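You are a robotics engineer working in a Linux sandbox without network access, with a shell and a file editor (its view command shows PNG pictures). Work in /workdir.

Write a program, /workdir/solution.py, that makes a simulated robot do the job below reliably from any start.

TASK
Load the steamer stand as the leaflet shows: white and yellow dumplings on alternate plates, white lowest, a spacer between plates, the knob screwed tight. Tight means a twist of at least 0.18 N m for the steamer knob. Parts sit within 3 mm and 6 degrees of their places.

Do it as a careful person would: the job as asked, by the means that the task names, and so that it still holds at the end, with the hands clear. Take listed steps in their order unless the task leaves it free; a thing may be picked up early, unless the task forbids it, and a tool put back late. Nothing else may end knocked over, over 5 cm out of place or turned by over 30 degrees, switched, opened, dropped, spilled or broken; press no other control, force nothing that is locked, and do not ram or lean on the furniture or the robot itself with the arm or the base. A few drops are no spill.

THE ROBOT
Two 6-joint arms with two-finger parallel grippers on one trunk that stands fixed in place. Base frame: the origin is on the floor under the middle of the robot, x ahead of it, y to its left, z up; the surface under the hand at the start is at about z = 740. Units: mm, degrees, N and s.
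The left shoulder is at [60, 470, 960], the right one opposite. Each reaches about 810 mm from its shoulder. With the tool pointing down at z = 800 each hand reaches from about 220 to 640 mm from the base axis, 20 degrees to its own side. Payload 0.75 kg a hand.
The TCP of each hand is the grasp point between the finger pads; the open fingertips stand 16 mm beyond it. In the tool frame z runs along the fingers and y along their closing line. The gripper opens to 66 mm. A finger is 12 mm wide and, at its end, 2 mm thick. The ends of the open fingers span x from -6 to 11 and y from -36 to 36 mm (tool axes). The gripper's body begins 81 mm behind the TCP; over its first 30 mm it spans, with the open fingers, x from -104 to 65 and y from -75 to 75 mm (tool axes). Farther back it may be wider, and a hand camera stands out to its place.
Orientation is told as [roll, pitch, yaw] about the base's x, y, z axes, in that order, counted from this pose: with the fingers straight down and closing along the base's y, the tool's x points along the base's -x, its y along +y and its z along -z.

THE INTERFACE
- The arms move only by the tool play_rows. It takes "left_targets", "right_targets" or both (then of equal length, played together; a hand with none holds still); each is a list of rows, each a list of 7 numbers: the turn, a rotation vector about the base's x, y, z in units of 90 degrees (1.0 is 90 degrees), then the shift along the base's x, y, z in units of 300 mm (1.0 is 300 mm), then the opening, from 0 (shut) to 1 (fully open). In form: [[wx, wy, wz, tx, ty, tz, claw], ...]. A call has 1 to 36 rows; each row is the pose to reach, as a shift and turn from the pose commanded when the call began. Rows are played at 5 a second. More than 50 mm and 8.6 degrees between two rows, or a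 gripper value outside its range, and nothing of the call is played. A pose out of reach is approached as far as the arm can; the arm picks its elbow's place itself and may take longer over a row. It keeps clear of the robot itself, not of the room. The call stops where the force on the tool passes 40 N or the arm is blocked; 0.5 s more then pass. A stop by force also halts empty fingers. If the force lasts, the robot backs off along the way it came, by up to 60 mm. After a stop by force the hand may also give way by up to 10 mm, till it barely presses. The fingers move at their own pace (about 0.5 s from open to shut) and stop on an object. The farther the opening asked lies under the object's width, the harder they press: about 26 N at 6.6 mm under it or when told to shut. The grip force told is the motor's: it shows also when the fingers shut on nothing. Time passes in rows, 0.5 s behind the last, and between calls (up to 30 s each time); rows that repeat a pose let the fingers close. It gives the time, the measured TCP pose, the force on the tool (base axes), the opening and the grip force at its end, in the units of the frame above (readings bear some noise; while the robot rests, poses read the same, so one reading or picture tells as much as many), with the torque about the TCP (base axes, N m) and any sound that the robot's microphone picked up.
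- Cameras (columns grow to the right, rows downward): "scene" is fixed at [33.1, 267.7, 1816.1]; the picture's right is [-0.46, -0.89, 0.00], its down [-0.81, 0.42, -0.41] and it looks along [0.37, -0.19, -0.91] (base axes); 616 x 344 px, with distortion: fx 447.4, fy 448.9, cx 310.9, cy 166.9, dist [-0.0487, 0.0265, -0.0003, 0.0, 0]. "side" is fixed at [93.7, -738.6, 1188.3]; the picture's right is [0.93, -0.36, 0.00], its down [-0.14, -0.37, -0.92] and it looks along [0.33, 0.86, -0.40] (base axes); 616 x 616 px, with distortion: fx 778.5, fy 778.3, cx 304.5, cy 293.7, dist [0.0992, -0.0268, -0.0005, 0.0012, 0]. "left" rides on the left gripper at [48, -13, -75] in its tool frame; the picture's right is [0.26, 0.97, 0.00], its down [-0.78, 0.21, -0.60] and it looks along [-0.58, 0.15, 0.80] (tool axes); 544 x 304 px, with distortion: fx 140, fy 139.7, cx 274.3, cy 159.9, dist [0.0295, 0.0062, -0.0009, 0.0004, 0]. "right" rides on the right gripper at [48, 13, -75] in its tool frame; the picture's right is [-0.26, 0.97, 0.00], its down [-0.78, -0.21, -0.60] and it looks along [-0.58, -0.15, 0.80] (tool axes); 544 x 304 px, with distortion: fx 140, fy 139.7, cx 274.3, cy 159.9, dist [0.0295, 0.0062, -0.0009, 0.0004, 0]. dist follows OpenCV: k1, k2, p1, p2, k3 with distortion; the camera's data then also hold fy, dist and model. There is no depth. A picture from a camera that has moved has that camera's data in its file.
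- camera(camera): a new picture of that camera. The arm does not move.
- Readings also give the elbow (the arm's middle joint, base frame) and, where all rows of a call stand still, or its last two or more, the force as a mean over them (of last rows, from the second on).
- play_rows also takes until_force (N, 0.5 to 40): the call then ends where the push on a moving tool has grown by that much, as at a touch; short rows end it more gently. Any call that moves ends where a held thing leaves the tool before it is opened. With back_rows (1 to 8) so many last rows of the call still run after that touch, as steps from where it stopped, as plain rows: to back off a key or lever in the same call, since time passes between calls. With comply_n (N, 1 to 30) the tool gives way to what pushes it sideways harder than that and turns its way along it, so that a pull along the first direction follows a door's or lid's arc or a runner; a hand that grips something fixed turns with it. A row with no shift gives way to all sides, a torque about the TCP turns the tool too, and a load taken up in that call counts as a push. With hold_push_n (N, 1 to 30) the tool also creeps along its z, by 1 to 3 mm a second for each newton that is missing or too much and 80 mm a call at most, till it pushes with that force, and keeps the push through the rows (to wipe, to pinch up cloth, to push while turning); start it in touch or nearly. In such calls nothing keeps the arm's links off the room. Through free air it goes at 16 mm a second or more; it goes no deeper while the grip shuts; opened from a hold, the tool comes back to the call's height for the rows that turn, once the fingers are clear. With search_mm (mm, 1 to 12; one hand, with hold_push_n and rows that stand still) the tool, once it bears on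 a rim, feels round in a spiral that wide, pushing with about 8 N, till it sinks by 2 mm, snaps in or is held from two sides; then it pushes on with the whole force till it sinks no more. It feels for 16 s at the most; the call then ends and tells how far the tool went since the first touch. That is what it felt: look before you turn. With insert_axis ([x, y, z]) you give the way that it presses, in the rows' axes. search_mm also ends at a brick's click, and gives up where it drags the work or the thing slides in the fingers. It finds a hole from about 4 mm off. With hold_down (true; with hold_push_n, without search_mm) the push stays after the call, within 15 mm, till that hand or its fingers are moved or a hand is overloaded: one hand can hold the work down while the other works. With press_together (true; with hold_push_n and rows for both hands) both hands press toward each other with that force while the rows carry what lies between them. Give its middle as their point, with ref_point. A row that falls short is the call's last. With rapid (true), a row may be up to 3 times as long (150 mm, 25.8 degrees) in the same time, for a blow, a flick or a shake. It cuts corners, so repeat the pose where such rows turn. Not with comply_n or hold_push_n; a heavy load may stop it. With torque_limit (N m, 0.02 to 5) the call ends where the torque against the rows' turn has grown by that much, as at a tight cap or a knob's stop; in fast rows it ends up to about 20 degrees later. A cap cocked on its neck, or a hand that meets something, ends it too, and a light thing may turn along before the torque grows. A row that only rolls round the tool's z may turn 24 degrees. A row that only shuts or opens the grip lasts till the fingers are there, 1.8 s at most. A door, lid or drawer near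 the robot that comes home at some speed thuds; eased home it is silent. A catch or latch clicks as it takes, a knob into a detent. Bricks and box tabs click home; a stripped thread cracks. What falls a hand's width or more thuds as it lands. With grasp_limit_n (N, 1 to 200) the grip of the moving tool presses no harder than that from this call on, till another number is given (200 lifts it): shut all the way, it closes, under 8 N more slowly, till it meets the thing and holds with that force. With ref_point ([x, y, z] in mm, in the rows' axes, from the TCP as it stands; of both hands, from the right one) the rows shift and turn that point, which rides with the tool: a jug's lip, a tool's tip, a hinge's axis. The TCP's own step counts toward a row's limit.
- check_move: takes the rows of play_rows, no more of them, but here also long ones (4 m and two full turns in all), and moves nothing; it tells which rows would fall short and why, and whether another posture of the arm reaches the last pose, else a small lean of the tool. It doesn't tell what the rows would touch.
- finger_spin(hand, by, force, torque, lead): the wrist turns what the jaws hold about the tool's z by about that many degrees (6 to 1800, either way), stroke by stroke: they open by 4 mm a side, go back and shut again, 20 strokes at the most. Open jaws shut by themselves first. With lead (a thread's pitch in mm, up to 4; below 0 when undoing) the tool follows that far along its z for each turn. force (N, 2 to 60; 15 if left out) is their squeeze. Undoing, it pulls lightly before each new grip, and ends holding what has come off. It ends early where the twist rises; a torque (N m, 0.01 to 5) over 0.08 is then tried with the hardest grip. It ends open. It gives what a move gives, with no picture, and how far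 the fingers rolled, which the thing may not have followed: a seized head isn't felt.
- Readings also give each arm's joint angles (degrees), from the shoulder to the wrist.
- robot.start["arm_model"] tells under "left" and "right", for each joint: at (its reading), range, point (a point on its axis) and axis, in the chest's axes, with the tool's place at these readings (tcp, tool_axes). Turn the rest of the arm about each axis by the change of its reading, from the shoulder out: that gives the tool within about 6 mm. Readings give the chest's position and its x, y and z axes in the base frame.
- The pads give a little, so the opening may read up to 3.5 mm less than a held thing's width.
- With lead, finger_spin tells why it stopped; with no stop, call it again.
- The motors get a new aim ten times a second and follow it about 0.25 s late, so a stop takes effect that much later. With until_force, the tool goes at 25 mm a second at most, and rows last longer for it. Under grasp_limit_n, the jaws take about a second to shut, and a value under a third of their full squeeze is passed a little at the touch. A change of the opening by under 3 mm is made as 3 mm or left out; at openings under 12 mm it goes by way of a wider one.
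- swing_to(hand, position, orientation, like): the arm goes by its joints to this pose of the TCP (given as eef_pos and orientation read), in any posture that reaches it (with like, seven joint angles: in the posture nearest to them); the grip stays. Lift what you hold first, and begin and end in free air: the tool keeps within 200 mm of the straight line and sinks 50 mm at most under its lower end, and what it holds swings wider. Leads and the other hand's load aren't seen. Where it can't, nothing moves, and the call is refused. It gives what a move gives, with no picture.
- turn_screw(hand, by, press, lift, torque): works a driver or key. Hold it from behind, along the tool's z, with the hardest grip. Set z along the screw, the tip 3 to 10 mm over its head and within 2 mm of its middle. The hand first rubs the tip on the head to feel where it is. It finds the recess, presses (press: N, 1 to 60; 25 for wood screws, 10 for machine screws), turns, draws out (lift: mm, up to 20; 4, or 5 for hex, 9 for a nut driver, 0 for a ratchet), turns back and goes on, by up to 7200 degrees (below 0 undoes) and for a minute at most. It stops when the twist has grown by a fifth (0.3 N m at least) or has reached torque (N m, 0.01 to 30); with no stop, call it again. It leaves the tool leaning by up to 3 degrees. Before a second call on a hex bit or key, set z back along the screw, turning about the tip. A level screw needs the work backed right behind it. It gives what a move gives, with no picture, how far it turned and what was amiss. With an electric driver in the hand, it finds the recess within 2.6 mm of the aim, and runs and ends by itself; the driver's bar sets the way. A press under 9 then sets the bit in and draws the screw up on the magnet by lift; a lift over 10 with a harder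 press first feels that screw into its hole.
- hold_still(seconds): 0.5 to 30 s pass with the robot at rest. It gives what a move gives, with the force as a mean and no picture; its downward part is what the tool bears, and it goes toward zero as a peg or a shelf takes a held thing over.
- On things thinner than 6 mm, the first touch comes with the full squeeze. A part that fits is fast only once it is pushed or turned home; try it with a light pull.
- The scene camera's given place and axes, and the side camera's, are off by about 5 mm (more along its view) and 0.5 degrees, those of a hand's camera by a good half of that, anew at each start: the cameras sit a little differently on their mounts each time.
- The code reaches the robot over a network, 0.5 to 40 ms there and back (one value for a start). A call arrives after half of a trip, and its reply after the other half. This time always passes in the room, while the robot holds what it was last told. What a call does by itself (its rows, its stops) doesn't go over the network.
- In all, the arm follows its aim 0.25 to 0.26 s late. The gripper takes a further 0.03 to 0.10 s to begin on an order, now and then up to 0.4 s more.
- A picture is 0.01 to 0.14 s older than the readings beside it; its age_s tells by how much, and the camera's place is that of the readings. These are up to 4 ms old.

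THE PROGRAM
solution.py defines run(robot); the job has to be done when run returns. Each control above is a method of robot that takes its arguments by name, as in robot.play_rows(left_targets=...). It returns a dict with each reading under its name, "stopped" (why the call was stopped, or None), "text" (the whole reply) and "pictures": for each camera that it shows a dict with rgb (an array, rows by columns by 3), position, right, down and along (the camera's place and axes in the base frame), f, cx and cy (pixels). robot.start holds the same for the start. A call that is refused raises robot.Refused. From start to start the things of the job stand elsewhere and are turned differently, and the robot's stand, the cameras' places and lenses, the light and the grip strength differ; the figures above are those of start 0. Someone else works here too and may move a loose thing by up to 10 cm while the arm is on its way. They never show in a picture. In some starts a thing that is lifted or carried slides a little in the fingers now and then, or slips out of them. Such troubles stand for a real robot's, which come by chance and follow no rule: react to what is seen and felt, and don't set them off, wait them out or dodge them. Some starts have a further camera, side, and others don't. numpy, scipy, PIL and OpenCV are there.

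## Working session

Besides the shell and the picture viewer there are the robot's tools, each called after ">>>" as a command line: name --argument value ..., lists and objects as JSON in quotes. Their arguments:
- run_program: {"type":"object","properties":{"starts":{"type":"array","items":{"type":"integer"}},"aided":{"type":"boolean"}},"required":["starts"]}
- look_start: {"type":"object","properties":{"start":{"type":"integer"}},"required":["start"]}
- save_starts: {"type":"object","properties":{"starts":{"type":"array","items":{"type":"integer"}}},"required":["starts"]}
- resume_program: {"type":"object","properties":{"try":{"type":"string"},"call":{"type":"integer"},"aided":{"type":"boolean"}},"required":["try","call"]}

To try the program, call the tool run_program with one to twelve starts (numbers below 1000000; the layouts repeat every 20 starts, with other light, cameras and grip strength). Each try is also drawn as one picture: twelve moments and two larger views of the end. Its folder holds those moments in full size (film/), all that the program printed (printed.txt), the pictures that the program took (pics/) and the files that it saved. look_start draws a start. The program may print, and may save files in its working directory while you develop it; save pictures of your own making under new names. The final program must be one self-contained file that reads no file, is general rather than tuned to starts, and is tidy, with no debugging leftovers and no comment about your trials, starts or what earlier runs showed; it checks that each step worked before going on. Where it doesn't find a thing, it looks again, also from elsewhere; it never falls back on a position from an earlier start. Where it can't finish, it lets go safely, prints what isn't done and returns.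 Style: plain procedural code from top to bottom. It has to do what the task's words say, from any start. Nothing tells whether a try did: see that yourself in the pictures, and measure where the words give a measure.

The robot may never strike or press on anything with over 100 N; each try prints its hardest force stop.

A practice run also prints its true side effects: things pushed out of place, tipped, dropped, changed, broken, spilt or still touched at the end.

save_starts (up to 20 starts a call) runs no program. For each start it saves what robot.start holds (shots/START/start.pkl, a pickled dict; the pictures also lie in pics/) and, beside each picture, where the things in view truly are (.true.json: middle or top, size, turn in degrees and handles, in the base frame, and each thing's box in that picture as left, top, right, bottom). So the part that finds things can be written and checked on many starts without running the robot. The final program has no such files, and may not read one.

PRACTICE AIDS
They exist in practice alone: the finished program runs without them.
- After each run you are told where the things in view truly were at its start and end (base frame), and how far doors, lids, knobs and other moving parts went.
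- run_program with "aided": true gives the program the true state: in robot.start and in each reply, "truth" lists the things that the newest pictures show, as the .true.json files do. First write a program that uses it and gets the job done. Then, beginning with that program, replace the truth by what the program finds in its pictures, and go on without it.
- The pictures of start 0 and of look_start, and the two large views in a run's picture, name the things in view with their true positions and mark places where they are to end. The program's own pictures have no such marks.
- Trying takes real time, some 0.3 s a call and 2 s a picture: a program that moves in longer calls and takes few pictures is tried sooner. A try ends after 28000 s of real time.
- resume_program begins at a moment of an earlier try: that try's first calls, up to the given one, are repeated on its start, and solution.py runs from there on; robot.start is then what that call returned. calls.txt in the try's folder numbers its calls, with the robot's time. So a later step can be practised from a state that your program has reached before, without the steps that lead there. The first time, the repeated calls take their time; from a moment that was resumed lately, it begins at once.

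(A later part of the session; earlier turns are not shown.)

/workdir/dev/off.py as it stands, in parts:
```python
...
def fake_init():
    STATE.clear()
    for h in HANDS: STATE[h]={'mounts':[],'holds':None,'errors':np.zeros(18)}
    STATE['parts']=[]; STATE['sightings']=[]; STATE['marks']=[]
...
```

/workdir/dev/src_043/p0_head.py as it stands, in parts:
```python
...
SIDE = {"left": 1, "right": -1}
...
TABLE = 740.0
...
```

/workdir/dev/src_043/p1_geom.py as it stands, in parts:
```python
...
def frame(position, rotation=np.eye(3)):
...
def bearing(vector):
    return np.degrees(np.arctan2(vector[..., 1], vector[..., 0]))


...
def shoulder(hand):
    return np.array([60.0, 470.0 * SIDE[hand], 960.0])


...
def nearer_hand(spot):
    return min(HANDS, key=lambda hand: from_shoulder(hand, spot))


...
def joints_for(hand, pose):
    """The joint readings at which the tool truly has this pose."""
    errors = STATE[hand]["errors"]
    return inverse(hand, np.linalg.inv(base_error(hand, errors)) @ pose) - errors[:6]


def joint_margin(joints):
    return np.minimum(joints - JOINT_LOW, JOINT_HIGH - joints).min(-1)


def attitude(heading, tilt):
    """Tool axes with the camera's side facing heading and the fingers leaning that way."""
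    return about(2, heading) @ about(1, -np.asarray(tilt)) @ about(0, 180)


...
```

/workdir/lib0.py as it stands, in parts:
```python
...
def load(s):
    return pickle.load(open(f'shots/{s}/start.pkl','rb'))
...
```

View /workdir/v/a.png

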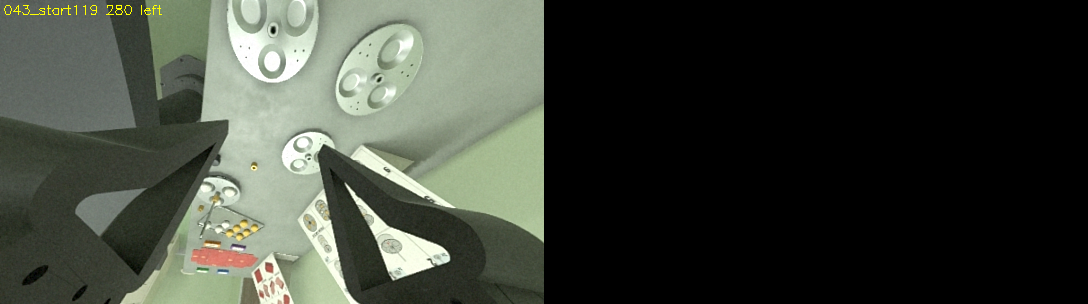

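```bash
cd /workdir && cat src/p0*.py | sed -n 1,101p; sed -n 1,109p src/p5*.py
```

```text
"""Load the dumpling steamer as its leaflet shows.

The arms first calibrate themselves on the plates. Every part is then found in
a hand camera, taken, measured in the fingers, put in its place and looked at
again. Lengths are in mm, angles in degrees, poses are 4 x 4 matrices in the
base frame, and the pose of a part is that of the middle of its foot.
"""
from functools import lru_cache

import cv2
import numpy as np
from scipy.ndimage import map_coordinates, maximum_filter
from scipy.spatial.transform import Rotation

# The robot.
HANDS = ("left", "right")
SIDE = {"left": 1, "right": -1}
OTHER = {"left": "right", "right": "left"}
UPPER_ARM, FOREARM, WRIST_TO_TCP = 305.9, 300.0, 199.7
FULL_OPENING = 66.0
JOINT_LOW = np.array([-120, -70, 26, -165, 14, -170])
JOINT_HIGH = np.array([120, 64, 166, 165, 120, 170])
PARKED = np.array([12, -5, 105, 0, 80, -75])
SAG = np.array([0, 0.184, 0.077, 0.19, 0.3, 0])  # degrees for each N m
DEAD_BAND = np.array([0.1, 0.5, 0.37, 0.12, 0.18, 0.09])
BAND_GROWTH = np.array([0, 0.081, 0, 0, 0, 0])
PLATFORM_EDGE, WIDE = 177.0, 1e5
# The platform, the trunk and the arms' bases as upright cylinders: x, y, radius and top.
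BODY = np.array([(-WIDE, 0, WIDE + PLATFORM_EDGE, 835), (0, 0, 130, 2000), (60, 470, 110, 1010), (60, -470, 110, 1010)])
UPRIGHT_REACH, LEANING_REACH = 535.0, 690.0  # from the shoulder, at the height of the rod's top
FIRST_REACH = 520.0  # how far ahead the hands go before the parts are found
# How far joint angles, camera mount and arm base may be off their readings.
ERROR_SPREAD = np.array([0.7, 0.7, 0.7, 4, 3, 4, 2, 2, 4, 0.4, 0.4, 0.4, 2, 2, 1, 0.3, 0.3, 0.3])
CAMERA_SIGHT = np.array([-0.5, 0.0, 0.866])
# The left gripper's rail, its carriages, the hand camera, a second camera's housing and the motor.
GRIPPER_BOXES = [((-20, -75, -103), (20, 75, -77)), ((20, -30, -103), (30, 30, -77)),
                 ((42, -25, -93), (65, -3, -71)), ((-106, -21, -150), (-30, 21, -104)),
                 ((-37, -32, -220), (30, 32, -103))]
# Sections of a finger: z, its span in x, its span in y beyond the half opening.
FINGER = [(16, (-4, 8.5), (0.5, 3)), (-12, (-14, 15), (1, 12)), (-38, (-23, 22), (2, 22)),
          (-47, (-27, 28), (2, 25)), (-58, (-27, 27), (3, 26)), (-76, (-17, 16), (3, 26))]

# The parts. A profile lists (radius, height) from the foot to the top.
TABLE = 740.0
TABLE_MARGIN = 20.0  # how far the table goes on beyond the outermost parts, at the least
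CLUTTER_GAP, CLUTTER_TOP = 30.0, 90.0  # room left for whatever stands to either side of the parts
TRAY_FLOOR, TRAY_RIM, TRAY_MARGIN = 3.6, 14.0, 40.0
PLATE_FLAT, PLATE_TOP, PLATE_RADIUS = 14.0, 29.0, 75.5
WELL_OFFSET, WELL_RADIUS, WELL_FLOOR = 43.0, 26.6, 3.4
ROD_TOP = 173.0
FIRST_SEAT, PITCH, KNOB_SEAT = 9.3, 42.0, 170.0
FILLINGS = ("white", "yellow", "white", "yellow")
STAGGER = 60.0
TIGHT = 0.18  # N m
DUMPLING = [(12, 0), (15.5, 5), (16.7, 10), (16.4, 16), (12.2, 22), (5.2, 27), (3, 29), (1, 31)]
PROFILE = {
    "stand": [(66, 0), (66, 7.3), (10, 7.3), (10, 15), (4, 15), (4, 165), (3.2, 165), (3.2, ROD_TOP)],
    "spacer": [(9, 0), (9, 20)],
    "knob": [(9, 0), (9, 11), (13.5, 21), (13.5, 32.5), (12.5, 34)],
    "white": DUMPLING,
    "yellow": DUMPLING,
}
# The mouths of a bore: radius, height, and whether they face up or down.
BORES = {"spacer": [(4.8, 20, 1), (4.8, 0, -1)]}
# How much a step in brightness and a step in gold count toward a part's edge.
CONTRAST = {"plate": (1, 0), "stand": (1, 0), "white": (1, 4), "yellow": (0, 1), "spacer": (0.5, 1)}
TUMBLED = (45, 68, 91, 112, 133, 156, 180)
STABLE = {0: 0.09, 91: 0.06, 133: 0.06}  # the likeliest leans, and by how much they are favoured
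RESTING_LEANS = {"spacer": (90,), "knob": (78, 90, 180), "white": TUMBLED, "yellow": TUMBLED}
COUNT = {"plate": 4, "stand": 1, "yellow": 6, "knob": 1, "spacer": 3, "white": 6}
NAME = {**dict(zip(COUNT, COUNT)), "white": "white dumpling", "yellow": "yellow dumpling"}
MIDDLE = {"plate": PLATE_FLAT, "stand": 6, "yellow": 13, "white": 13, "spacer": 10, "knob": 26}
RADIUS = {"plate": PLATE_RADIUS, "stand": 66, "yellow": 17, "white": 17, "spacer": 9, "knob": 13.5}
FLAT = ("plate", "stand")
SOFT = ("white", "yellow")
GOLDEN = ("spacer", "yellow")
WEIGHT = {"plate": 1.5}
GRIP_WIDTH = {"plate": 18, "stand": 8, "yellow": 33, "white": 33, "spacer": 18, "knob": 27}
GAPE = {"plate": 32, "stand": 32, "yellow": 42, "white": 42, "spacer": 32, "knob": 42}
TIP_HEIGHT = {"plate": 16.5, "stand": 65, "yellow": 8.5, "white": 8.5, "spacer": 4, "knob": 14}
SQUEEZE = {"yellow": 3.5, "white": 3.5}
TILTS = np.array([0, 10, 20, 30, 37, 42, 47])
ANY_TILTS = np.r_[-50:0:10, TILTS]
FAR_TILTS = np.arange(47, 67, 3)
YAWS = np.arange(0, 360, 10)
ATTEMPTS = 9
HELD_UP = 16.0  # N; the joints' friction alone reads less
HOVER = 45.0
STAND_ROOM = {"spacer": 112.0, "knob": 128.0}
LOW_STACK = 2  # plates; a taller stack tips if the stand is slid by its top
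KNOB_GRIP, KNOB_PRESS, STROKE_END = 195.0, 9.0, 155.0
CREEP, DRAG = 0.5, 1.0  # allowances: turning the knob shakes dumplings inward and drags the top plate round
# Views over a hand's half of the table: x, y, turn of the hand and its tilt.
SWEEP = [(400, 60, 20, 30), (380, 200, 70, 30), (380, 380, 120, 15), (380, 200, 180, 0),
         (350, 30, 230, 15), (400, 100, 290, 30), (430, 350, 340, 30)]
UP = np.array([0.0, 0.0, 1.0])

# What is known at the moment: the robot, its arms, the calibration, the parts.
STATE = {}




# ---------------------------------------------------------------- planning

def shell(low, high):
    """Points on the faces of a box."""
    ticks = [np.linspace(a, b, int((b - a) / 7) + 2) for a, b in zip(low, high)]
    points = np.stack(np.meshgrid(*ticks), -1).reshape(-1, 3)
    return points[((points == low) | (points == high)).any(1)]


@lru_cache
def gripper_points(hand, *openings):
    """Points on a gripper in its tool frame, with the fingers at each of these openings."""
    body = np.concatenate([shell(*box) for box in GRIPPER_BOXES]) * [1, SIDE[hand], 1]
    corners = np.concatenate([finger_corners(opening) for opening in openings])
    edges = np.linspace(corners[:, :-1], corners[:, 1:], 4, endpoint=False)
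    faces = np.linspace(edges[..., [0, 1, 3], :], edges[..., [1, 3, 2], :], 5)
    return np.concatenate([body, np.unique(faces.reshape(-1, 3), axis=0)])


def part_points(part):
    """Points on a part, in its own frame."""
    profile = PROFILE.get(part["kind"], [(60, 5), (PLATE_RADIUS, PLATE_FLAT), (9, 0)])
    return np.concatenate([ring(height * UP, radius + 1, 8 + int(radius / 2))[:, 0] for radius, height in profile])


def supposed(part, pose):
    """A part as it would be at another pose."""
    return dict(part, pose=pose, real=part)


def obstacles(but=None):
    """What the hands keep clear of, as upright cylinders: x, y, radius and top."""
    solids = [(0, 0, WIDE, TABLE), *BODY]
    solids += [(WIDE, 0, WIDE - STATE["far"] - 0.3 * height, TABLE + height) for height in (40, 100, 200, 330)]
    if "table" in STATE:
        for side in SIDE.values():
            edge = max(*side * STATE["table"][:, 0, 1], *(side * middle(part)[1] + 30 for part in STATE["parts"]))
            solids.append((0, side * WIDE, WIDE - edge - CLUTTER_GAP, TABLE + CLUTTER_TOP))
        corners = STATE["tray"] + 9 * unit(STATE["tray"].mean(0) - STATE["tray"])
        rim = np.linspace(corners, np.roll(corners, 1, 0), 20, endpoint=False).reshape(-1, 2)
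        solids += [(x, y, 7, TABLE + TRAY_RIM) for x, y in rim]
    for part in STATE["parts"]:
        if but and part is but.get("real", but):
            continue
        if lean(part["pose"]) > 20:
            solids.append((*middle(part)[:2], RADIUS[part["kind"]] + 9, middle(part)[2] + RADIUS[part["kind"]]))
        else:
            # The fingertips may dip into the wells of the plate that they work on.
            dip = but is not None and (apart(but["pose"], part["pose"]) < 60 or but["kind"] in SOFT and part["placed"])
            profile = PROFILE.get(part["kind"], [(PLATE_RADIUS, PLATE_FLAT - 8 * dip), (9, PLATE_TOP)])
            solids += [(*part["pose"][:2, 3], radius, part["pose"][2, 3] + top) for radius, top in profile]
    return np.array(solids)


def crowding(poses, points, solids, extra=0.0):
    """From 0 (clear) to 1 (touching), how near these tool points come to the solids at each pose."""
    wanted = np.clip(3 - 0.07 * points[:, 2], 2, 9) + extra
    worst = []
    for pose in poses:
        places = apply(pose, points)
        nearest = np.clip(solids[:, :2], places.min(0)[:2], places.max(0)[:2])
        near = solids[(length(solids[:, :2] - nearest) < solids[:, 2] + wanted.max())
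                      & (solids[:, 3] > (places[:, 2] - wanted).min())]
        i, j = np.nonzero((places[:, 2] - wanted)[:, None] < near[:, 3])
        beside = np.maximum(np.hypot(places[i, 0] - near[j, 0], places[i, 1] - near[j, 1]) - near[j, 2], 0)
        above = np.maximum(places[i, 2] - near[j, 3], 0)
        worst.append(1 - (np.hypot(beside, above) / wanted[i]).min(initial=1))
    return np.array(worst)


def travel(hand, pose, opening=0.0):
    """Go up, across by the joints and down to a pose, no higher than it takes to keep clear of everything."""
    arm = STATE[hand]
    points = gripper_points(hand, *np.linspace(arm["width"], opening, 3))
    if arm["holds"]:
        points = np.vstack([points, apply(arm["grip"], part_points(arm["holds"]))])
    ends = np.array([tool_pose(hand), pose])
    solids = obstacles(arm["holds"])
    routes = []
    for level in np.arange(ends[:, 2, 3].min(), max(ends[:, 2, 3].max() + 1, TABLE + 340), 20):
        rises = np.maximum(level - ends[:, 2, 3], 0)
        stops = np.clip(joints_for(hand, shifted(ends, np.outer(rises, UP))), JOINT_LOW, JOINT_HIGH)
        stops[0, 5] = arm["joints"][5] + wrapped(stops[0, 5] - arm["joints"][5])
        way = tool_pose(hand, np.linspace(*stops, 40))
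        # Where the arm does not reach this high above an end, that leg runs aslant.
        legs = [straight(end, top)[2:] for end, top in zip(ends, way[[0, -1]]) if apart(end, top) > 4]
        nearness = crowding(np.concatenate([way, *legs]), points, solids, 12).max()
        routes.append((nearness + 0.001 * level, nearness, rises, stops))
        if nearness < 0.1:
            break
    _, nearness, rises, stops = min(routes, key=lambda route: route[0] + (route[1] > 0.9))
    require(nearness < 1 or not arm["holds"], "there is no free way for the hand and what it holds")
    pace = 32 if arm["holds"] else 44
    if rises[0] > 5:
        glide(hand, tool_pose(hand, stops[0]), pace)
    arm["opening"] = opening
    follow(hand, [arm["expected"], stops[1]], pace)
    if rises[1] > 5:
        glide(hand, pose, pace)


def park(hand):
    """Leave the middle of the table to the other hand, and keep it in view."""
    if abs(STATE[hand]["joints"] - PARKED).max() > 5:
        travel(hand, tool_pose(hand, PARKED), FULL_OPENING)
```

```bash
cd /workdir && cat dev/o8.py; cat dev/o1.py; python dev/o8.py 042 | tail -30
```

```text
import pickle,numpy as np,sys,glob,os
np.set_printoptions(suppress=True,precision=2,linewidth=200)
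for pre in sys.argv[1:]:
    rows=[]
    for d in sorted(glob.glob(f'/workdir/runs/{pre}*')):
        run=os.path.basename(d)
        if not os.path.exists(f'/tmp/o2_{run}.pkl'): os.system(f'python dev/o2.py {run}')
        T=pickle.load(open(f'/tmp/o2_{run}.pkl','rb'))
        for key in sorted({r[:2] for r in T if r[2]==T[-1][2]}): rows.append((key[0],*[r for r in T if r[:2]==key][-1][3]))
    A=np.array(rows); print(pre,len(A),A[:,1:].mean(0),A[:,1:].std(0),np.sort(np.hypot(A[:,1],A[:,2]))[::-1][:8])
import sys; exec(open('/workdir/dev/off.py').read())
import copy, io, contextlib
run=sys.argv[1]
L,V=logviews(run)
rec=[]
for v in V:
    full=v['st']['full']; STATE['parts']=copy.deepcopy(full['parts'])
    for k in ('table','tray'):
        if k in full: STATE[k]=full[k]
    if not placed('plate') or any(v['st'][h]['holds'] for h in HANDS): continue
    top=deck()
    if length(v['pose'][:3,3]-middle(top))>340: continue
    ds=[(i,p) for i,p in enumerate(STATE['parts']) if p['kind'] in SOFT and any(in_well(p,w,8) for w in well_centres())]
    if not ds: continue
    with contextlib.redirect_stdout(io.StringIO()):
        if not locate(top,[v]): continue
        for i,p in ds:
            f=best_fit([uncovered(v,p)],p['kind'],[p['pose']],8)
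            loc=apply(np.linalg.inv(top['pose']),f['pose'][:3,3]); k=length(well_centres()-loc).argmin()
            R=about(2,120*k)
            eye=apply(np.linalg.inv(top['pose']),v['pose'][:3,3])-well_centres()[k]
            rec.append((len(placed('plate'))-1,(bearing(top['pose'][:3,0])+120*k)%360,v['call'],p['placed'],(loc-well_centres()[k])@R,eye@R,f['share'],f['score'],np.sqrt(np.diag(np.linalg.inv(f['information'][:2,:2]+1e-3*np.eye(2)))).max()))
pickle.dump(rec,open(f'/tmp/o1_{run}.pkl','wb'))
042 45 [ 0.39 -0.07] [0.89 0.97] [3.26 2.31 2.04 1.96 1.87 1.84 1.84 1.81]
```

```bash
cd /workdir && cat > dev/r1.py <<'E'
import sys; exec(open('/workdir/dev/off.py').read())
import re,os
stands=[]
for d in sorted(glob.glob('runs/03[5-9]*')+glob.glob('runs/04*')):
    f=d+'/trace.txt'
    if not os.path.exists(f): continue
    m=re.findall(r'locate \d+ \w+ plate \[\s*([-\d.]+)\s+([-\d.]+)\s+(8[3-9]\d[.\d]*)\s*\]',open(f).read())
    if m: stands.append((int(d.split('start')[1])%20,*map(float,m[-1][:2])))
S={}
for l,x,y in stands: S[l]=(x,y)
print(S)
pickle.dump(S,open('/tmp/stands.pkl','wb'))
fake_init()
for turned,tilt,height in [(0,30,230),(340,35,215),(330,30,215),(0,35,215),(0,40,215),(0,20,215),(0,10,215),(0,0,215),(340,20,215),(0,30,200),(340,30,200)]:
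    out=[]
    for l,(x,y) in sorted(S.items()):
        p=np.array([x,y,TABLE+height]); h=nearer_hand(p)
        pose=frame(p,attitude(bearing(p-shoulder(h))+SIDE[h]*turned,tilt))
        out.append(joint_margin(joints_for(h,pose)))
    print(turned,tilt,height,np.round(out).astype(int))
E
python dev/r1.py; grep -n "def attitude" -A6 src/*.py; grep -n "def joint_margin" -A5 src/*.py; grep -n "def joints_for" -A14 src/*.py
```

```text
{17: (390.07, -48.03), 0: (382.48, 44.74), 1: (409.37, -64.23), 2: (393.68, -62.64), 4: (424.33, -83.09), 5: (414.75, -74.93), 7: (402.85, -55.94), 10: (383.81, -43.2), 15: (405.54, -56.43), 18: (422.43, -92.07), 19: (332.46, 11.75), 8: (425.12, -87.31), 11: (445.84, -108.79), 12: (396.66, -64.46), 13: (445.45, -104.19), 16: (379.6, 47.56), 3: (412.7, -75.65), 9: (435.68, -93.72)}
0 30 230 [-10 -10 -10 -10 -10 -10 -10 -10 -10 -10 -10 -10 -10 -10 -10 -10 -10 -10]
340 35 215 [25 25 24 24 24 24 25 24 25 25 24 24 24 25 24 25 24 25]
330 30 215 [36 36 35 35 36 36 36 35 36 36 35 35 36 36 35 36 35 36]
0 35 215 [-10 -10 -10 -10 -10 -10 -10 -10 -10 -10 -10 -10 -10 -10 -10 -10 -10 -10]
0 40 215 [-10 -10 -10 -10 -10 -10 -10 -10 -10 -10 -10 -10 -10 -10 -10 -10 -10 -10]
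0 20 215 [-10 -10 -10 -10 -10 -10 -10 -10 -10 -10 -10 -10 -10 -10 -10 -10 -10 -10]
0 10 215 [-10 -10 -10 -10 -10 -10 -10 -10 -10 -10 -10 -10 -10 -10 -10 -10 -10 -10]
0 0 215 [-10 -10 -10 -10 -10 -10 -10 -10 -10 -10 -10 -10 -10 -10 -10 -10 -10 -10]
340 20 215 [16 16 16 16 16 16 16 16 16 16 16 16 16 16 16 16 17 16]
0 30 200 [-10 -10 -10 -10 -10 -10 -10 -10 -10 -10 -10 -10 -10 -10 -10 -10 -10 -10]
340 30 200 [25 25 25 25 25 25 24 25 25 25 25 25 25 24 25 25 25 25]
src/p1_geom.py:165:def attitude(heading, tilt):
src/p1_geom.py-166-    """Tool axes with the camera's side facing heading and the fingers leaning that way."""
src/p1_geom.py-167-    return about(2, heading) @ about(1, -np.asarray(tilt)) @ about(0, 180)
src/p1_geom.py-168-
src/p1_geom.py-169-
src/p1_geom.py-170-def camera_pose(view, errors):
src/p1_geom.py-171-    """Where a hand's camera truly was. The errors are those of joints, mount and arm base."""
src/p1_geom.py:161:def joint_margin(joints):
src/p1_geom.py-162-    return np.minimum(joints - JOINT_LOW, JOINT_HIGH - joints).min(-1)
src/p1_geom.py-163-
src/p1_geom.py-164-
src/p1_geom.py-165-def attitude(heading, tilt):
src/p1_geom.py-166-    """Tool axes with the camera's side facing heading and the fingers leaning that way."""
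src/p1_geom.py:155:def joints_for(hand, pose):
src/p1_geom.py-156-    """The joint readings at which the tool truly has this pose."""
src/p1_geom.py-157-    errors = STATE[hand]["errors"]
src/p1_geom.py-158-    return inverse(hand, np.linalg.inv(base_error(hand, errors)) @ pose) - errors[:6]
src/p1_geom.py-159-
src/p1_geom.py-160-
src/p1_geom.py-161-def joint_margin(joints):
src/p1_geom.py-162-    return np.minimum(joints - JOINT_LOW, JOINT_HIGH - joints).min(-1)
src/p1_geom.py-163-
src/p1_geom.py-164-
src/p1_geom.py-165-def attitude(heading, tilt):
src/p1_geom.py-166-    """Tool axes with the camera's side facing heading and the fingers leaning that way."""
src/p1_geom.py-167-    return about(2, heading) @ about(1, -np.asarray(tilt)) @ about(0, 180)
src/p1_geom.py-168-
src/p1_geom.py-169-
```

```bash
cd /workdir && cat dev/o2.py; ls /tmp/o2_*.pkl
```

```text
"""truth series of each seated dumpling relative to its plate"""
import sys,pickle,numpy as np
run=sys.argv[1]
L=pickle.load(open(f'/workdir/runs/{run}/log.pkl','rb'))
rec=[];names={}
for i,(name,kw,r,st) in enumerate(L):
    T=r.get('truth')
    if name!='camera' or not T: continue
    if isinstance(T,dict): T=T.get('things',T)
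    for t in T: names[t['name']]=t
    P=[t for t in T if t['name']=='steamer plate']
    for d in T:
        if 'dumpling' not in d['name']: continue
        for p in P:
            e=np.subtract(d['centre'],p['centre'])
            if abs(e[2]-5)<=1 and 35<np.hypot(*e[:2])<51 and p['centre'][2]>760:
                a=np.radians(p['yaw']+90+120*np.arange(3)); W=43*np.c_[np.cos(a),np.sin(a)]
                k=np.linalg.norm(e[:2]-W,axis=1).argmin(); x=e[:2]-W[k]
                held=any(st[h]['holds'] and st[h]['holds']['kind'] in('white','yellow') for h in('left','right'))
                rec.append((round((p['centre'][2]-763)/42),k,i,np.array([x@[np.cos(a[k]),np.sin(a[k])],x@[-np.sin(a[k]),np.cos(a[k])]]),np.degrees(a[k])%360,d['tilt'],p['tilt'],tuple(p['centre'][:2])+(p['yaw'],)))
pickle.dump(rec,open(f'/tmp/o2_{run}.pkl','wb'))
if len(sys.argv)>2: print(len(T)); [print(v) for k,v in names.items() if 'knob' in k or 'dumpl' in k]
/tmp/o2_040_start100.pkl
/tmp/o2_040_start110.pkl
/tmp/o2_040_start85.pkl
/tmp/o2_040_start88.pkl
/tmp/o2_040_start91.pkl
/tmp/o2_040_start92.pkl
/tmp/o2_040_start93.pkl
/tmp/o2_040_start96.pkl
/tmp/o2_041_start100.pkl
/tmp/o2_041_start82.pkl
/tmp/o2_041_start87.pkl
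/tmp/o2_041_start92.pkl
/tmp/o2_041_start93.pkl
/tmp/o2_041_start96.pkl
/tmp/o2_042_start83.pkl
/tmp/o2_042_start89.pkl
/tmp/o2_042_start90.pkl
/tmp/o2_042_start92.pkl
/tmp/o2_042_start96.pkl
/tmp/o2_042_start99.pkl
```

```bash
cd /workdir && cat > dev/o9.py <<'E'
import pickle,numpy as np,sys,glob,os,re
for pre in sys.argv[1:]:
    for d in sorted(glob.glob(f'/workdir/runs/{pre}*')):
        run=os.path.basename(d)
        if not os.path.exists(f'/tmp/o2_{run}.pkl'): os.system(f'python dev/o2.py {run}')
        T=pickle.load(open(f'/tmp/o2_{run}.pkl','rb'))
        takes=[(int(c),k) for k,c in re.findall(r'== take (\w+) (\d+)',open(d+'/trace.txt').read())]
        for key in sorted({r[:2] for r in T}):
            S=[r for r in T if r[:2]==key]
            if np.hypot(*S[-1][3])<2.25: continue
            print(run,key,'dir %.0f'%S[-1][4])
            out=[]
            bounds=[c for c,k in takes]+[10**6]
            for (c,k),e in zip(takes,bounds[1:]):
                if k not in('plate','knob'): continue
                s=[r for r in S if r[2]<c]
                if s: out.append('%s:(%.1f,%.1f)'%(k,*s[-1][3]))
            kn=[c for c,k in takes if k=='knob'][-1]
            s=[r for r in S if r[2]>kn]
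            out+=['(%.1f,%.1f)'%tuple(r[3]) for r in s[3:]]
            print('   ',' '.join(out))
E
python dev/o9.py 040 041 042
```

```text
040_start100 (3, np.int64(2)) dir 145
    knob:(-1.8,0.7) (-1.3,-0.2) (-1.3,-0.2) (-2.2,0.0) (-1.8,-0.0) (-2.7,0.2) (-2.7,0.2) (-2.7,0.2) (-2.7,0.2) (-1.3,0.5) (-2.8,0.1)
040_start110 (2, np.int64(1)) dir 144
    plate:(-0.6,1.9) knob:(-0.6,1.9) (-0.6,1.9) (-0.6,1.9) (-1.2,2.0) (-2.0,1.4) (-2.0,1.4) (-2.0,1.4) (-2.0,1.4) (-2.0,1.4) (-2.0,1.4) (-1.2,2.0)
040_start92 (1, np.int64(0)) dir 77
    plate:(-1.5,1.2) plate:(-2.2,0.5) plate:(-2.2,0.5) knob:(-2.2,0.5) (-1.0,-0.3) (-1.0,-0.3) (-1.2,0.7) (-2.2,0.5) (-2.2,0.5) (-1.2,0.7) (-1.2,0.7) (-1.2,0.7) (-2.2,0.5) (-2.2,1.2)
040_start93 (2, np.int64(1)) dir 55
    plate:(-0.8,1.2) plate:(-0.8,1.2) knob:(-0.8,1.2) (-1.3,1.3) (-1.3,1.3) (-1.0,2.6) (-1.3,1.3) (-2.7,1.6) (-2.8,0.8) (-4.2,1.0) (-3.3,0.9) (-3.3,0.2) (-3.3,0.9)
042_start83 (3, np.int64(2)) dir 318
    knob:(0.2,-1.7) (0.2,-1.7) (0.2,-1.7) (0.2,-1.7) (0.2,-1.7) (0.2,-1.7) (0.2,-1.6) (0.2,-1.6) (0.2,-1.6) (0.8,-1.6) (-0.6,-2.2)
042_start99 (0, np.int64(0)) dir 32
    plate:(1.7,2.9) plate:(1.7,2.9) plate:(1.7,2.9) plate:(1.7,2.9) plate:(1.7,2.9) knob:(1.7,2.9) (1.7,2.9) (1.7,2.9) (1.7,2.9) (1.7,2.9) (1.3,3.0) (1.3,3.0) (2.7,3.3) (2.7,3.3) (2.7,3.3) (2.2,2.4)
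```

```bash
cd /workdir && cat > dev/o10.py <<'E'
import pickle,numpy as np,sys,re
run=sys.argv[1]
L=pickle.load(open(f'runs/{run}/log.pkl','rb'))
kn=[int(c) for k,c in re.findall(r'== take (\w+) (\d+)',open(f'runs/{run}/trace.txt').read()) if k=='knob'][-1]
prev=None
for i in range(kn,len(L)):
    name,kw,r,st=L[i]
    T=r.get('truth')
    if not T: continue
    P=sorted([t for t in T if t['name']=='steamer plate'],key=lambda t:t['centre'][2])
    D=sorted([t for t in T if 'dumpl' in t['name'] and t['centre'][2]>840],key=lambda t:(round(t['centre'][2]/42),round(t['centre'][0]/15)))
    s=' '.join('%d,%d y%.0f t%.0f|'%(*p['centre'][:2],p['yaw'],p['tilt']) for p in P[2:])+' '+' '.join('%d,%d/%.0f'%(*d['centre'][:2],d['yaw']) for d in D)
    if s!=prev: print(i,name[:4],s)
    prev=s
E
python dev/o10.py 040_start93 | head -60; cat src/p4*.py
```

```text
# ------------------------------------------------------------------ motion

def note(reply):
    for hand in HANDS:
        axes = Rotation.from_euler("xyz", reply[hand + "_orientation"], degrees=True).as_matrix()
        STATE[hand]["joints"] = inverse(hand, frame(reply[hand + "_eef_pos"], axes @ about(1, 180)))
        STATE[hand]["width"] = reply[hand + "_grip_width"]
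        STATE[hand]["push"] = reply[hand + "_contact_force"][2]
    return reply


def commanded(hand, joints, slack, load):
    """The pose to command for these joint angles: it leads them by the sag and the friction.

    Slack runs from -1 to 1 and tells for each joint which way it moved last.
    """
    load = np.asarray(load, float)
    forearm = about(1, joints[..., 1] + joints[..., 2] - 90) @ about(0, joints[..., 3])
    lever = (0.79 + 0.28 * load[..., None]) * (forearm @ about(1, joints[..., 4]))[..., 0]
    torques = np.zeros(joints.shape)
    torques[..., 3:5] = np.einsum("...i,...ij->...j", np.cross(UP, lever), forearm[..., :2])
    torques[..., 2] = lever[..., 0] + (3.87 + 0.42 * load) * forearm[..., 0, 0]
    torques[..., 1] = torques[..., 2] + (6.58 + 0.43 * load) * toward(joints[..., 1] - 78.75)[..., 0]
    return forward(hand, joints - SAG * torques + slack * (DEAD_BAND + BAND_GROWTH * abs(torques)))


def play(hand, path, **options):
    """Play a path of joint angles, one row each."""
    arm = STATE[hand]
    for first in range(0, len(path), 36):
        piece = np.vstack([arm["expected"], path[first:first + 36]])
        poses, slack = commands_along(hand, piece)
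        rows = np.c_[turn_vector(poses[1:, :3, :3] @ poses[0, :3, :3].T) / 90,
                     (poses[1:, :3, 3] - poses[0, :3, 3]) / 300,
                     np.full(len(piece) - 1, arm["opening"] / FULL_OPENING)]
        reply = note(STATE["robot"].play_rows(**{hand + "_targets": rows.tolist()}, **options))
        arm.update(expected=piece[-1], slack=slack, borne=arm["load"])
        if reply["stopped"]:
            arm.update(expected=arm["joints"], slack=np.zeros(6))
        part = arm["holds"]
        if part:
            part["pose"] = tool_pose(hand) @ arm["grip"]
            if arm["width"] < 0.55 * GRIP_WIDTH[part["kind"]]:
                arm.update(holds=None, load=0.0)
                forget(part)
                raise RuntimeError(f"the {NAME[part['kind']]} slipped out of the fingers")
        require(not reply["stopped"], reply["stopped"])
    return reply


def commands_along(hand, path):
    slack = [STATE[hand]["slack"]]
    for step in np.diff(path, axis=0):
        slack.append(np.clip(slack[-1] + step / 0.04, -1, 1))
    loads = np.linspace(STATE[hand]["borne"], STATE[hand]["load"], len(path))
    return commanded(hand, path, np.array(slack), loads), slack[-1]


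def follow(hand, route, pace, free=True):
    """Ease along a route of joint angles; pace is the longest step of a row.

    In free air, what the arm falls short by is made good in its next move.
    """
    arm = STATE[hand]
    for count in range(2, 300):
        steps = np.minimum(np.arange(count) + 0.5, 1.5)
        shares = np.cumsum(np.r_[0, np.minimum(steps, steps[::-1])])
        path = np.stack([np.interp(shares / shares[-1], np.linspace(0, 1, len(route)), joint)
                         for joint in np.transpose(route)], 1)
        poses = commands_along(hand, path)[0]
        turns = length(turn_vector(poses[1:, :3, :3] @ poses[:-1, :3, :3].transpose(0, 2, 1)))
        shifts = length(np.diff(poses[:, :3, 3], axis=0))
        strides = length(np.diff(forward(hand, path)[:, :3, 3], axis=0))
        if strides.max() < pace and shifts.max() < 49 and turns.max() < 8.4:
            break
    play(hand, np.vstack([path[1:], path[-1]]))
    if free:
        miss = length(tool_pose(hand)[:3, 3] - tool_pose(hand, arm["expected"])[:3, 3])
        arm["expected"] = arm["expected"] + np.clip(miss / 4, 0.4, 0.9) * (arm["joints"] - arm["expected"])


def glide(hand, pose, pace=18, free=True):
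    """Move the tool straight to this pose. Gives by how much it stands off it."""
    route = joints_for(hand, straight(tool_pose(hand, STATE[hand]["expected"]), pose))
    route = np.unwrap(np.vstack([STATE[hand]["expected"], route]), period=360, axis=0)
    route[1:] = np.clip(route[1:], JOINT_LOW - 3, JOINT_HIGH + 3)
    follow(hand, route, pace, free)
    return tool_pose(hand)[:3, 3] - pose[:3, 3]


def descend(hand, pose, heights, tolerance=1.3, leeway=0.0):
    """Come down on a pose in stages, each of which corrects the one before. Heights may be off by the leeway."""
    for height in heights:
        aim = height
        for _ in range(4):
            offset = glide(hand, shifted(pose, aim * UP)) + aim * UP
            aim = np.clip(offset[2], height - leeway, height + leeway)
            miss = length((offset - aim * UP) * [1, 1, 0.6]) - 0.15 * (height - heights[-1])
            require(STATE[hand]["push"] < HELD_UP or miss < tolerance, "the hand is held up on its way down")
            if miss < tolerance:
                break
        require(miss < 4, "the hand does not get where it should")


def roll(hand, angle):
    """Turn the tool about its own axis, clockwise as it looks. Gives the twist against it."""
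    for share in np.full(int(abs(angle) / 165) + 1, angle / (int(abs(angle) / 165) + 1)):
        steps = np.linspace(0, share, int(abs(share) / 22) + 3)[1:]
        reply = play(hand, STATE[hand]["expected"] - SIDE[hand] * np.outer(steps, np.eye(6)[5]))
    return -forward(hand, STATE[hand]["joints"])[:3, 2] @ reply[hand + "_ft_torque"]


def set_opening(hand, opening, rows=2, **options):
    STATE[hand]["opening"] = float(np.clip(opening, 0, FULL_OPENING))
    play(hand, np.tile(STATE[hand]["expected"], (rows, 1)), **options)


def begin(robot):
    STATE.clear()
    STATE.update(robot=robot, parts=[], far=FIRST_REACH, searches=0, failed=[], twists=[], screwed=0.0)
    for hand in HANDS:
        STATE[hand] = {"errors": np.zeros(18), "mounts": [], "slack": np.zeros(6), "holds": None,
                       "opening": FULL_OPENING, "load": 0.0, "borne": 0.0}
    note(robot.start)
    for hand in HANDS:
        STATE[hand]["expected"] = STATE[hand]["joints"]Traceback (most recent call last):
  File "/workdir/dev/o10.py", line 3, in <module>
    L=pickle.load(open(f'runs/{run}/log.pkl','rb'))
                  ~~~~^^^^^^^^^^^^^^^^^^^^^^^^^^^^
FileNotFoundError: [Errno 2] No such file or directory: 'runs/040_start93/log.pkl'
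```

```bash
cd /workdir && ls runs/*/log.pkl; df -h . | tail -1; python - <<'E'
import pickle,numpy as np
T=pickle.load(open('/tmp/o2_040_start93.pkl','rb'))
calls=sorted({r[2] for r in T})[-14:]
for c in calls:
    R=sorted([r for r in T if r[2]==c],key=lambda r:r[:2])
    print(c,' '.join('%d%d(%.1f,%.1f)'%(r[0],r[1],*r[3]) for r in R), R[-1][7], R[-1][6])
E
grep -n "take knob" runs/040_start93/trace.txt; awk '/take knob/{f=1} f' runs/040_start93/trace.txt | grep -v "^  gauge" | cut -c1-130 | tail -62
```

```text
runs/003_start0/log.pkl
runs/006_start0/log.pkl
runs/007_start0/log.pkl
runs/008_start0/log.pkl
runs/009_start0/log.pkl
runs/010_start0/log.pkl
runs/011_start0/log.pkl
runs/012_start0/log.pkl
runs/013_start0/log.pkl
runs/014_start0/log.pkl
runs/015_start1/log.pkl
runs/015_start10/log.pkl
runs/015_start11/log.pkl
runs/015_start17/log.pkl
runs/015_start2/log.pkl
runs/015_start4/log.pkl
runs/015_start6/log.pkl
runs/015_start9/log.pkl
runs/016_start20/log.pkl
runs/016_start21/log.pkl
runs/016_start23/log.pkl
runs/016_start24/log.pkl
runs/019_start23/log.pkl
runs/020_start21/log.pkl
runs/021_start30/log.pkl
runs/022_start12/log.pkl
runs/022_start13/log.pkl
runs/022_start14/log.pkl
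runs/022_start15/log.pkl
runs/022_start16/log.pkl
runs/022_start18/log.pkl
runs/022_start19/log.pkl
runs/022_start5/log.pkl
runs/022_start7/log.pkl
runs/022_start8/log.pkl
runs/024_start42/log.pkl
runs/024_start45/log.pkl
runs/024_start46/log.pkl
runs/026_start58/log.pkl
runs/028_start64/log.pkl
runs/029_start64/log.pkl
runs/030_start78/log.pkl
runs/031_start78/log.pkl
runs/041_start100/log.pkl
runs/041_start82/log.pkl
runs/041_start87/log.pkl
runs/041_start92/log.pkl
runs/041_start93/log.pkl
runs/041_start96/log.pkl
runs/042_start83/log.pkl
runs/042_start89/log.pkl
runs/042_start90/log.pkl
runs/042_start92/log.pkl
runs/042_start96/log.pkl
runs/042_start99/log.pkl
runs/043_start101/log.pkl
runs/043_start102/log.pkl
runs/043_start104/log.pkl
runs/043_start105/log.pkl
runs/043_start107/log.pkl
runs/043_start115/log.pkl
runs/043_start119/log.pkl
runs/043_start83/log.pkl
/dev/vda        252G  6.8G   75G   9% /
726 00(0.4,-1.5) 01(-1.1,1.2) 02(0.1,0.8) 20(-0.1,-1.7) 21(-0.8,1.2) 22(-1.0,1.2) 31(-0.5,0.4) (442.0, -98.0, -97.0) 0
729 00(0.4,-1.5) 01(-1.1,1.2) 02(0.1,0.8) 20(-0.1,-1.7) 21(-0.8,1.2) 22(-1.0,1.2) 31(-0.5,0.4) (442.0, -98.0, -97.0) 0
736 00(0.4,-1.5) 01(-1.1,1.2) 02(0.1,0.8) 20(-0.1,-1.7) 21(-0.8,1.2) 22(-1.0,1.2) 31(-0.5,0.4) (442.0, -98.0, -97.0) 0
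739 00(0.4,-1.5) 01(-1.1,1.2) 02(0.1,0.8) 20(-0.1,-1.7) 21(-0.8,1.2) 22(-1.0,1.2) 31(-0.5,0.4) (442.0, -98.0, -97.0) 0
747 00(0.4,-2.3) 01(-1.1,0.5) 02(0.1,0.0) 20(0.4,-1.5) 21(-1.3,1.3) 22(-1.0,0.5) 31(-0.1,0.6) (441.0, -98.0, -96.0) 0
748 00(0.4,-2.3) 01(-1.1,0.5) 02(0.1,0.0) 20(0.4,-1.5) 21(-1.3,1.3) 22(-1.0,0.5) 31(-0.1,0.6) (441.0, -98.0, -96.0) 0
750 00(0.8,-1.4) 01(-0.3,1.1) 02(0.1,0.0) 20(-0.5,-1.1) 21(-1.0,2.6) 22(0.0,0.5) 31(-1.0,0.3) (439.0, -99.0, -95.0) 0
756 00(-0.1,-0.9) 01(-0.3,1.1) 02(0.1,0.0) 20(-0.5,-1.1) 21(-1.3,1.3) 22(-1.0,0.5) 31(-1.9,1.4) (438.0, -100.0, -96.0) 0
772 00(-0.1,-1.7) 01(-0.3,0.3) 02(0.1,-0.7) 20(-0.5,-1.1) 21(-2.7,1.6) 22(-1.0,1.5) 31(-0.5,1.2) (438.0, -101.0, -95.0) 0
788 00(0.3,-2.4) 01(-0.8,1.2) 02(0.4,0.0) 20(-0.5,-0.3) 21(-2.8,0.8) 22(-0.8,0.4) 31(-1.2,0.8) (434.0, -104.0, -100.0) 0
801 00(0.3,-2.4) 01(-0.8,1.2) 02(0.4,0.0) 20(-0.9,-1.2) 21(-4.2,1.0) 22(0.1,1.5) 31(-2.2,1.1) (434.0, -103.0, -100.0) 0
817 00(1.0,-1.3) 01(-0.8,0.5) 02(0.3,0.3) 20(-0.5,-1.1) 21(-3.3,0.9) 22(-0.9,0.7) 31(-1.8,1.3) (433.0, -104.0, -99.0) 0
834 00(0.0,-1.7) 01(-0.8,-0.2) 02(0.2,0.5) 20(-1.0,-0.5) 21(-3.3,0.2) 22(-1.0,0.9) 31(-1.4,1.5) (432.0, -104.0, -98.0) 0
857 00(0.0,-1.7) 01(-0.8,-0.2) 02(0.2,0.5) 20(-1.4,-0.7) 21(-3.3,0.9) 22(-1.0,1.7) 31(-1.8,1.3) (432.0, -104.0, -99.0) 0
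9:== take knob 52 right head -20 tilt 30
89:== take knob 258 left head -20 tilt 20
300:== take knob 727 right head -80 tilt 0
  off by [-1.19 -1.44]
== take yellow 710 right head -0 tilt 20
  locate 711 right yellow [ 416.44 -133.97  878.75] [ 0.25 -0.36] yaw 29.4 score 0.96 share 1.00 
  width 30.2
  locate 720 right plate [442.5  -97.05 875.39] [0.12 0.15] yaw -5.6 score 0.93 share 0.99 
  set down [ 0.56 -0.01 -1.07]
  locate 726 right plate [442.72 -96.92 875.29] [0.22 0.12] yaw -6.7 score 0.92 share 0.97 
  locate 726 right yellow [ 416.92 -132.82  878.76] [-0.11 -1.42] yaw 28.9 score 0.95 share 1.00 
  off by [-0.11 -1.42]
== take knob 727 right head -80 tilt 0
  locate 729 right knob [354.19  -0.89 739.99] [ 0.51 -1.13] yaw 40.0 score 0.88 share 0.80 
  width 26.4
  locate 739 right plate [442.73 -97.14 875.23] [ 0.01 -0.21] yaw -6.5 score 0.95 share 0.88 
  knob on [-0.51 -0.77 -0.21] [-0.18 -0.12 30.59]
  pressed [-0.51 -0.96 -0.31]
  locate 747 right plate [440.67 -97.39 875.15] [-2.07 -0.26] yaw -6.7 score 0.95 share 0.87 
  depth 748 [440.57 -97.32 874.81] 0.8690476190476191
  rolled [-1.8  -0.77 -1.12]
  pull [-1.4  -0.72  2.29]
  depth 750 [438.89 -98.16 877.06] 0.9325842696629213
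  locate 756 right plate [438.29 -98.27 875.13] [-2.38 -0.88] yaw -4.2 score 0.90 share 0.91 
  screwed 105 0.08 0.00 [ 438.88 -100.75  936.28] [8.7, 8.8, 17.0] 26.4
  screwed 210 0.08 -0.00 [437.09 -98.83 935.8 ] [-0.1, 2.1, 9.7] 26.4
  screwed 310 0.05 -0.03 [438.58 -97.92 935.62] [-9.7, -8.6, 1.4] 26.4
  locate 772 right plate [438.35 -99.26 875.23] [ 0.07 -0.98] yaw -4.4 score 0.94 share 0.95 
  screwed 415 0.04 -0.02 [437.47 -98.15 930.27] [10.8, 10.2, 11.8] 25.4
  screwed 520 -0.01 -0.06 [ 437.1  -100.86  930.4 ] [-5.3, -6.3, 1.0] 25.2
  screwed 621 0.01 -0.04 [ 436.29 -100.47  930.28] [-2.6, -2.7, 6.3] 25.2
  locate 788 right plate [ 435.72 -101.63  875.15] [-2.63 -2.37] yaw -9.3 score 0.94 share 0.93 
  screwed 726 0.03 -0.01 [ 436.01 -102.26  934.32] [-3.5, -3.9, 11.2] 26.4
  screwed 831 0.01 -0.03 [ 434.41 -101.76  933.89] [-4.0, -3.6, 8.9] 26.4
  screwed 932 0.06 0.01 [ 435.5  -101.26  933.29] [4.6, 3.8, 13.2] 26.4
  locate 801 right plate [ 435.49 -102.18  875.15] [-0.23 -0.55] yaw -7.9 score 0.94 share 0.92 
  screwed 1037 0.04 0.00 [ 435.3  -102.26  933.58] [10.8, 10.5, 14.5] 26.4
  screwed 1142 0.05 0.01 [ 435.22 -102.24  933.22] [-0.2, -1.2, 3.8] 26.4
  screwed 1242 0.05 0.00 [ 434.91 -102.15  932.9 ] [3.3, 2.9, 5.6] 26.4
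  locate 817 right plate [ 433.33 -102.7   875.3 ] [-2.16 -0.51] yaw -7.7 score 0.95 share 0.97 
  screwed 1347 0.02 -0.02 [ 433.61 -102.15  932.18] [15.2, 15.4, 12.5] 26.4
  screwed 1452 0.04 -0.00 [ 433.73 -102.83  931.94] [6.4, 7.2, 5.1] 26.4
  screwed 1476 0.05 0.01 [ 433.14 -103.24  932.03] [5.6, 5.0, 3.6] 26.4
  screwed 1500 0.06 0.02 [ 433.14 -103.44  931.83] [7.9, 7.3, 8.6] 26.4
  screwed 1524 0.04 -0.00 [ 432.74 -103.45  931.83] [0.2, 0.7, 2.1] 26.4
  screwed 1548 0.04 -0.00 [ 432.64 -103.55  931.43] [-3.4, -3.2, -0.9] 26.4
  locate 834 right plate [ 432.79 -102.45  875.31] [-0.54  0.25] yaw -6.6 score 0.94 share 0.91 
  screwed 1572 0.07 0.03 [ 432.83 -102.46  933.7 ] [2.9, 2.6, 11.6] 26.4
  screwed 1596 0.04 -0.01 [ 432.93 -102.35  933.62] [8.9, 8.2, 16.6] 26.4
  screwed 1620 0.05 0.01 [ 432.73 -102.35  933.52] [-3.0, -2.7, 7.3] 26.4
  screwed 1644 0.05 0.00 [ 432.93 -102.24  933.42] [-1.7, -2.8, 8.2] 26.4
  screwed 1668 0.02 -0.02 [ 432.93 -102.25  933.32] [-8.4, -9.6, 4.9] 26.4
  screwed 1692 0.06 0.02 [ 433.13 -102.25  933.32] [-8.5, -9.3, 3.3] 26.4
  screwed 1716 0.09 0.05 [ 433.03 -102.35  933.32] [-3.5, -5.3, 6.6] 26.4
  screwed 1740 0.07 0.03 [ 433.23 -102.36  933.22] [2.2, 2.2, 9.9] 26.4
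  screwed 1764 0.05 0.01 [ 433.33 -102.56  933.11] [6.0, 5.3, 11.8] 26.4
  screwed 1788 0.08 0.04 [ 433.23 -102.66  933.  ] [6.7, 6.1, 10.3] 26.4
  screwed 1812 0.09 0.04 [ 433.32 -102.76  932.79] [12.6, 10.1, 15.8] 26.4
  screwed 1836 0.10 0.06 [ 433.12 -102.77  932.79] [3.8, 1.8, 8.7] 26.4
  screwed 1859 0.16 0.12 [ 432.82 -102.77  932.59] [10.0, 9.7, 15.9] 26.4
  locate 857 right plate [ 432.29 -101.89  875.12] [-0.49  0.56] yaw -7.8 score 0.93 share 0.90 
  screwed 1867 0.23 0.19 [ 431.94 -102.65  934.41] [6.9, 6.3, 15.5] 26.4
  screwed 1875 0.30 0.26 [ 431.84 -102.45  934.41] [1.1, 1.6, 13.7] 26.4
  screwed 1883 0.40 0.35 [ 431.84 -102.35  934.42] [8.3, 6.2, 16.5] 26.4
The steamer is loaded and its knob is tight.
```

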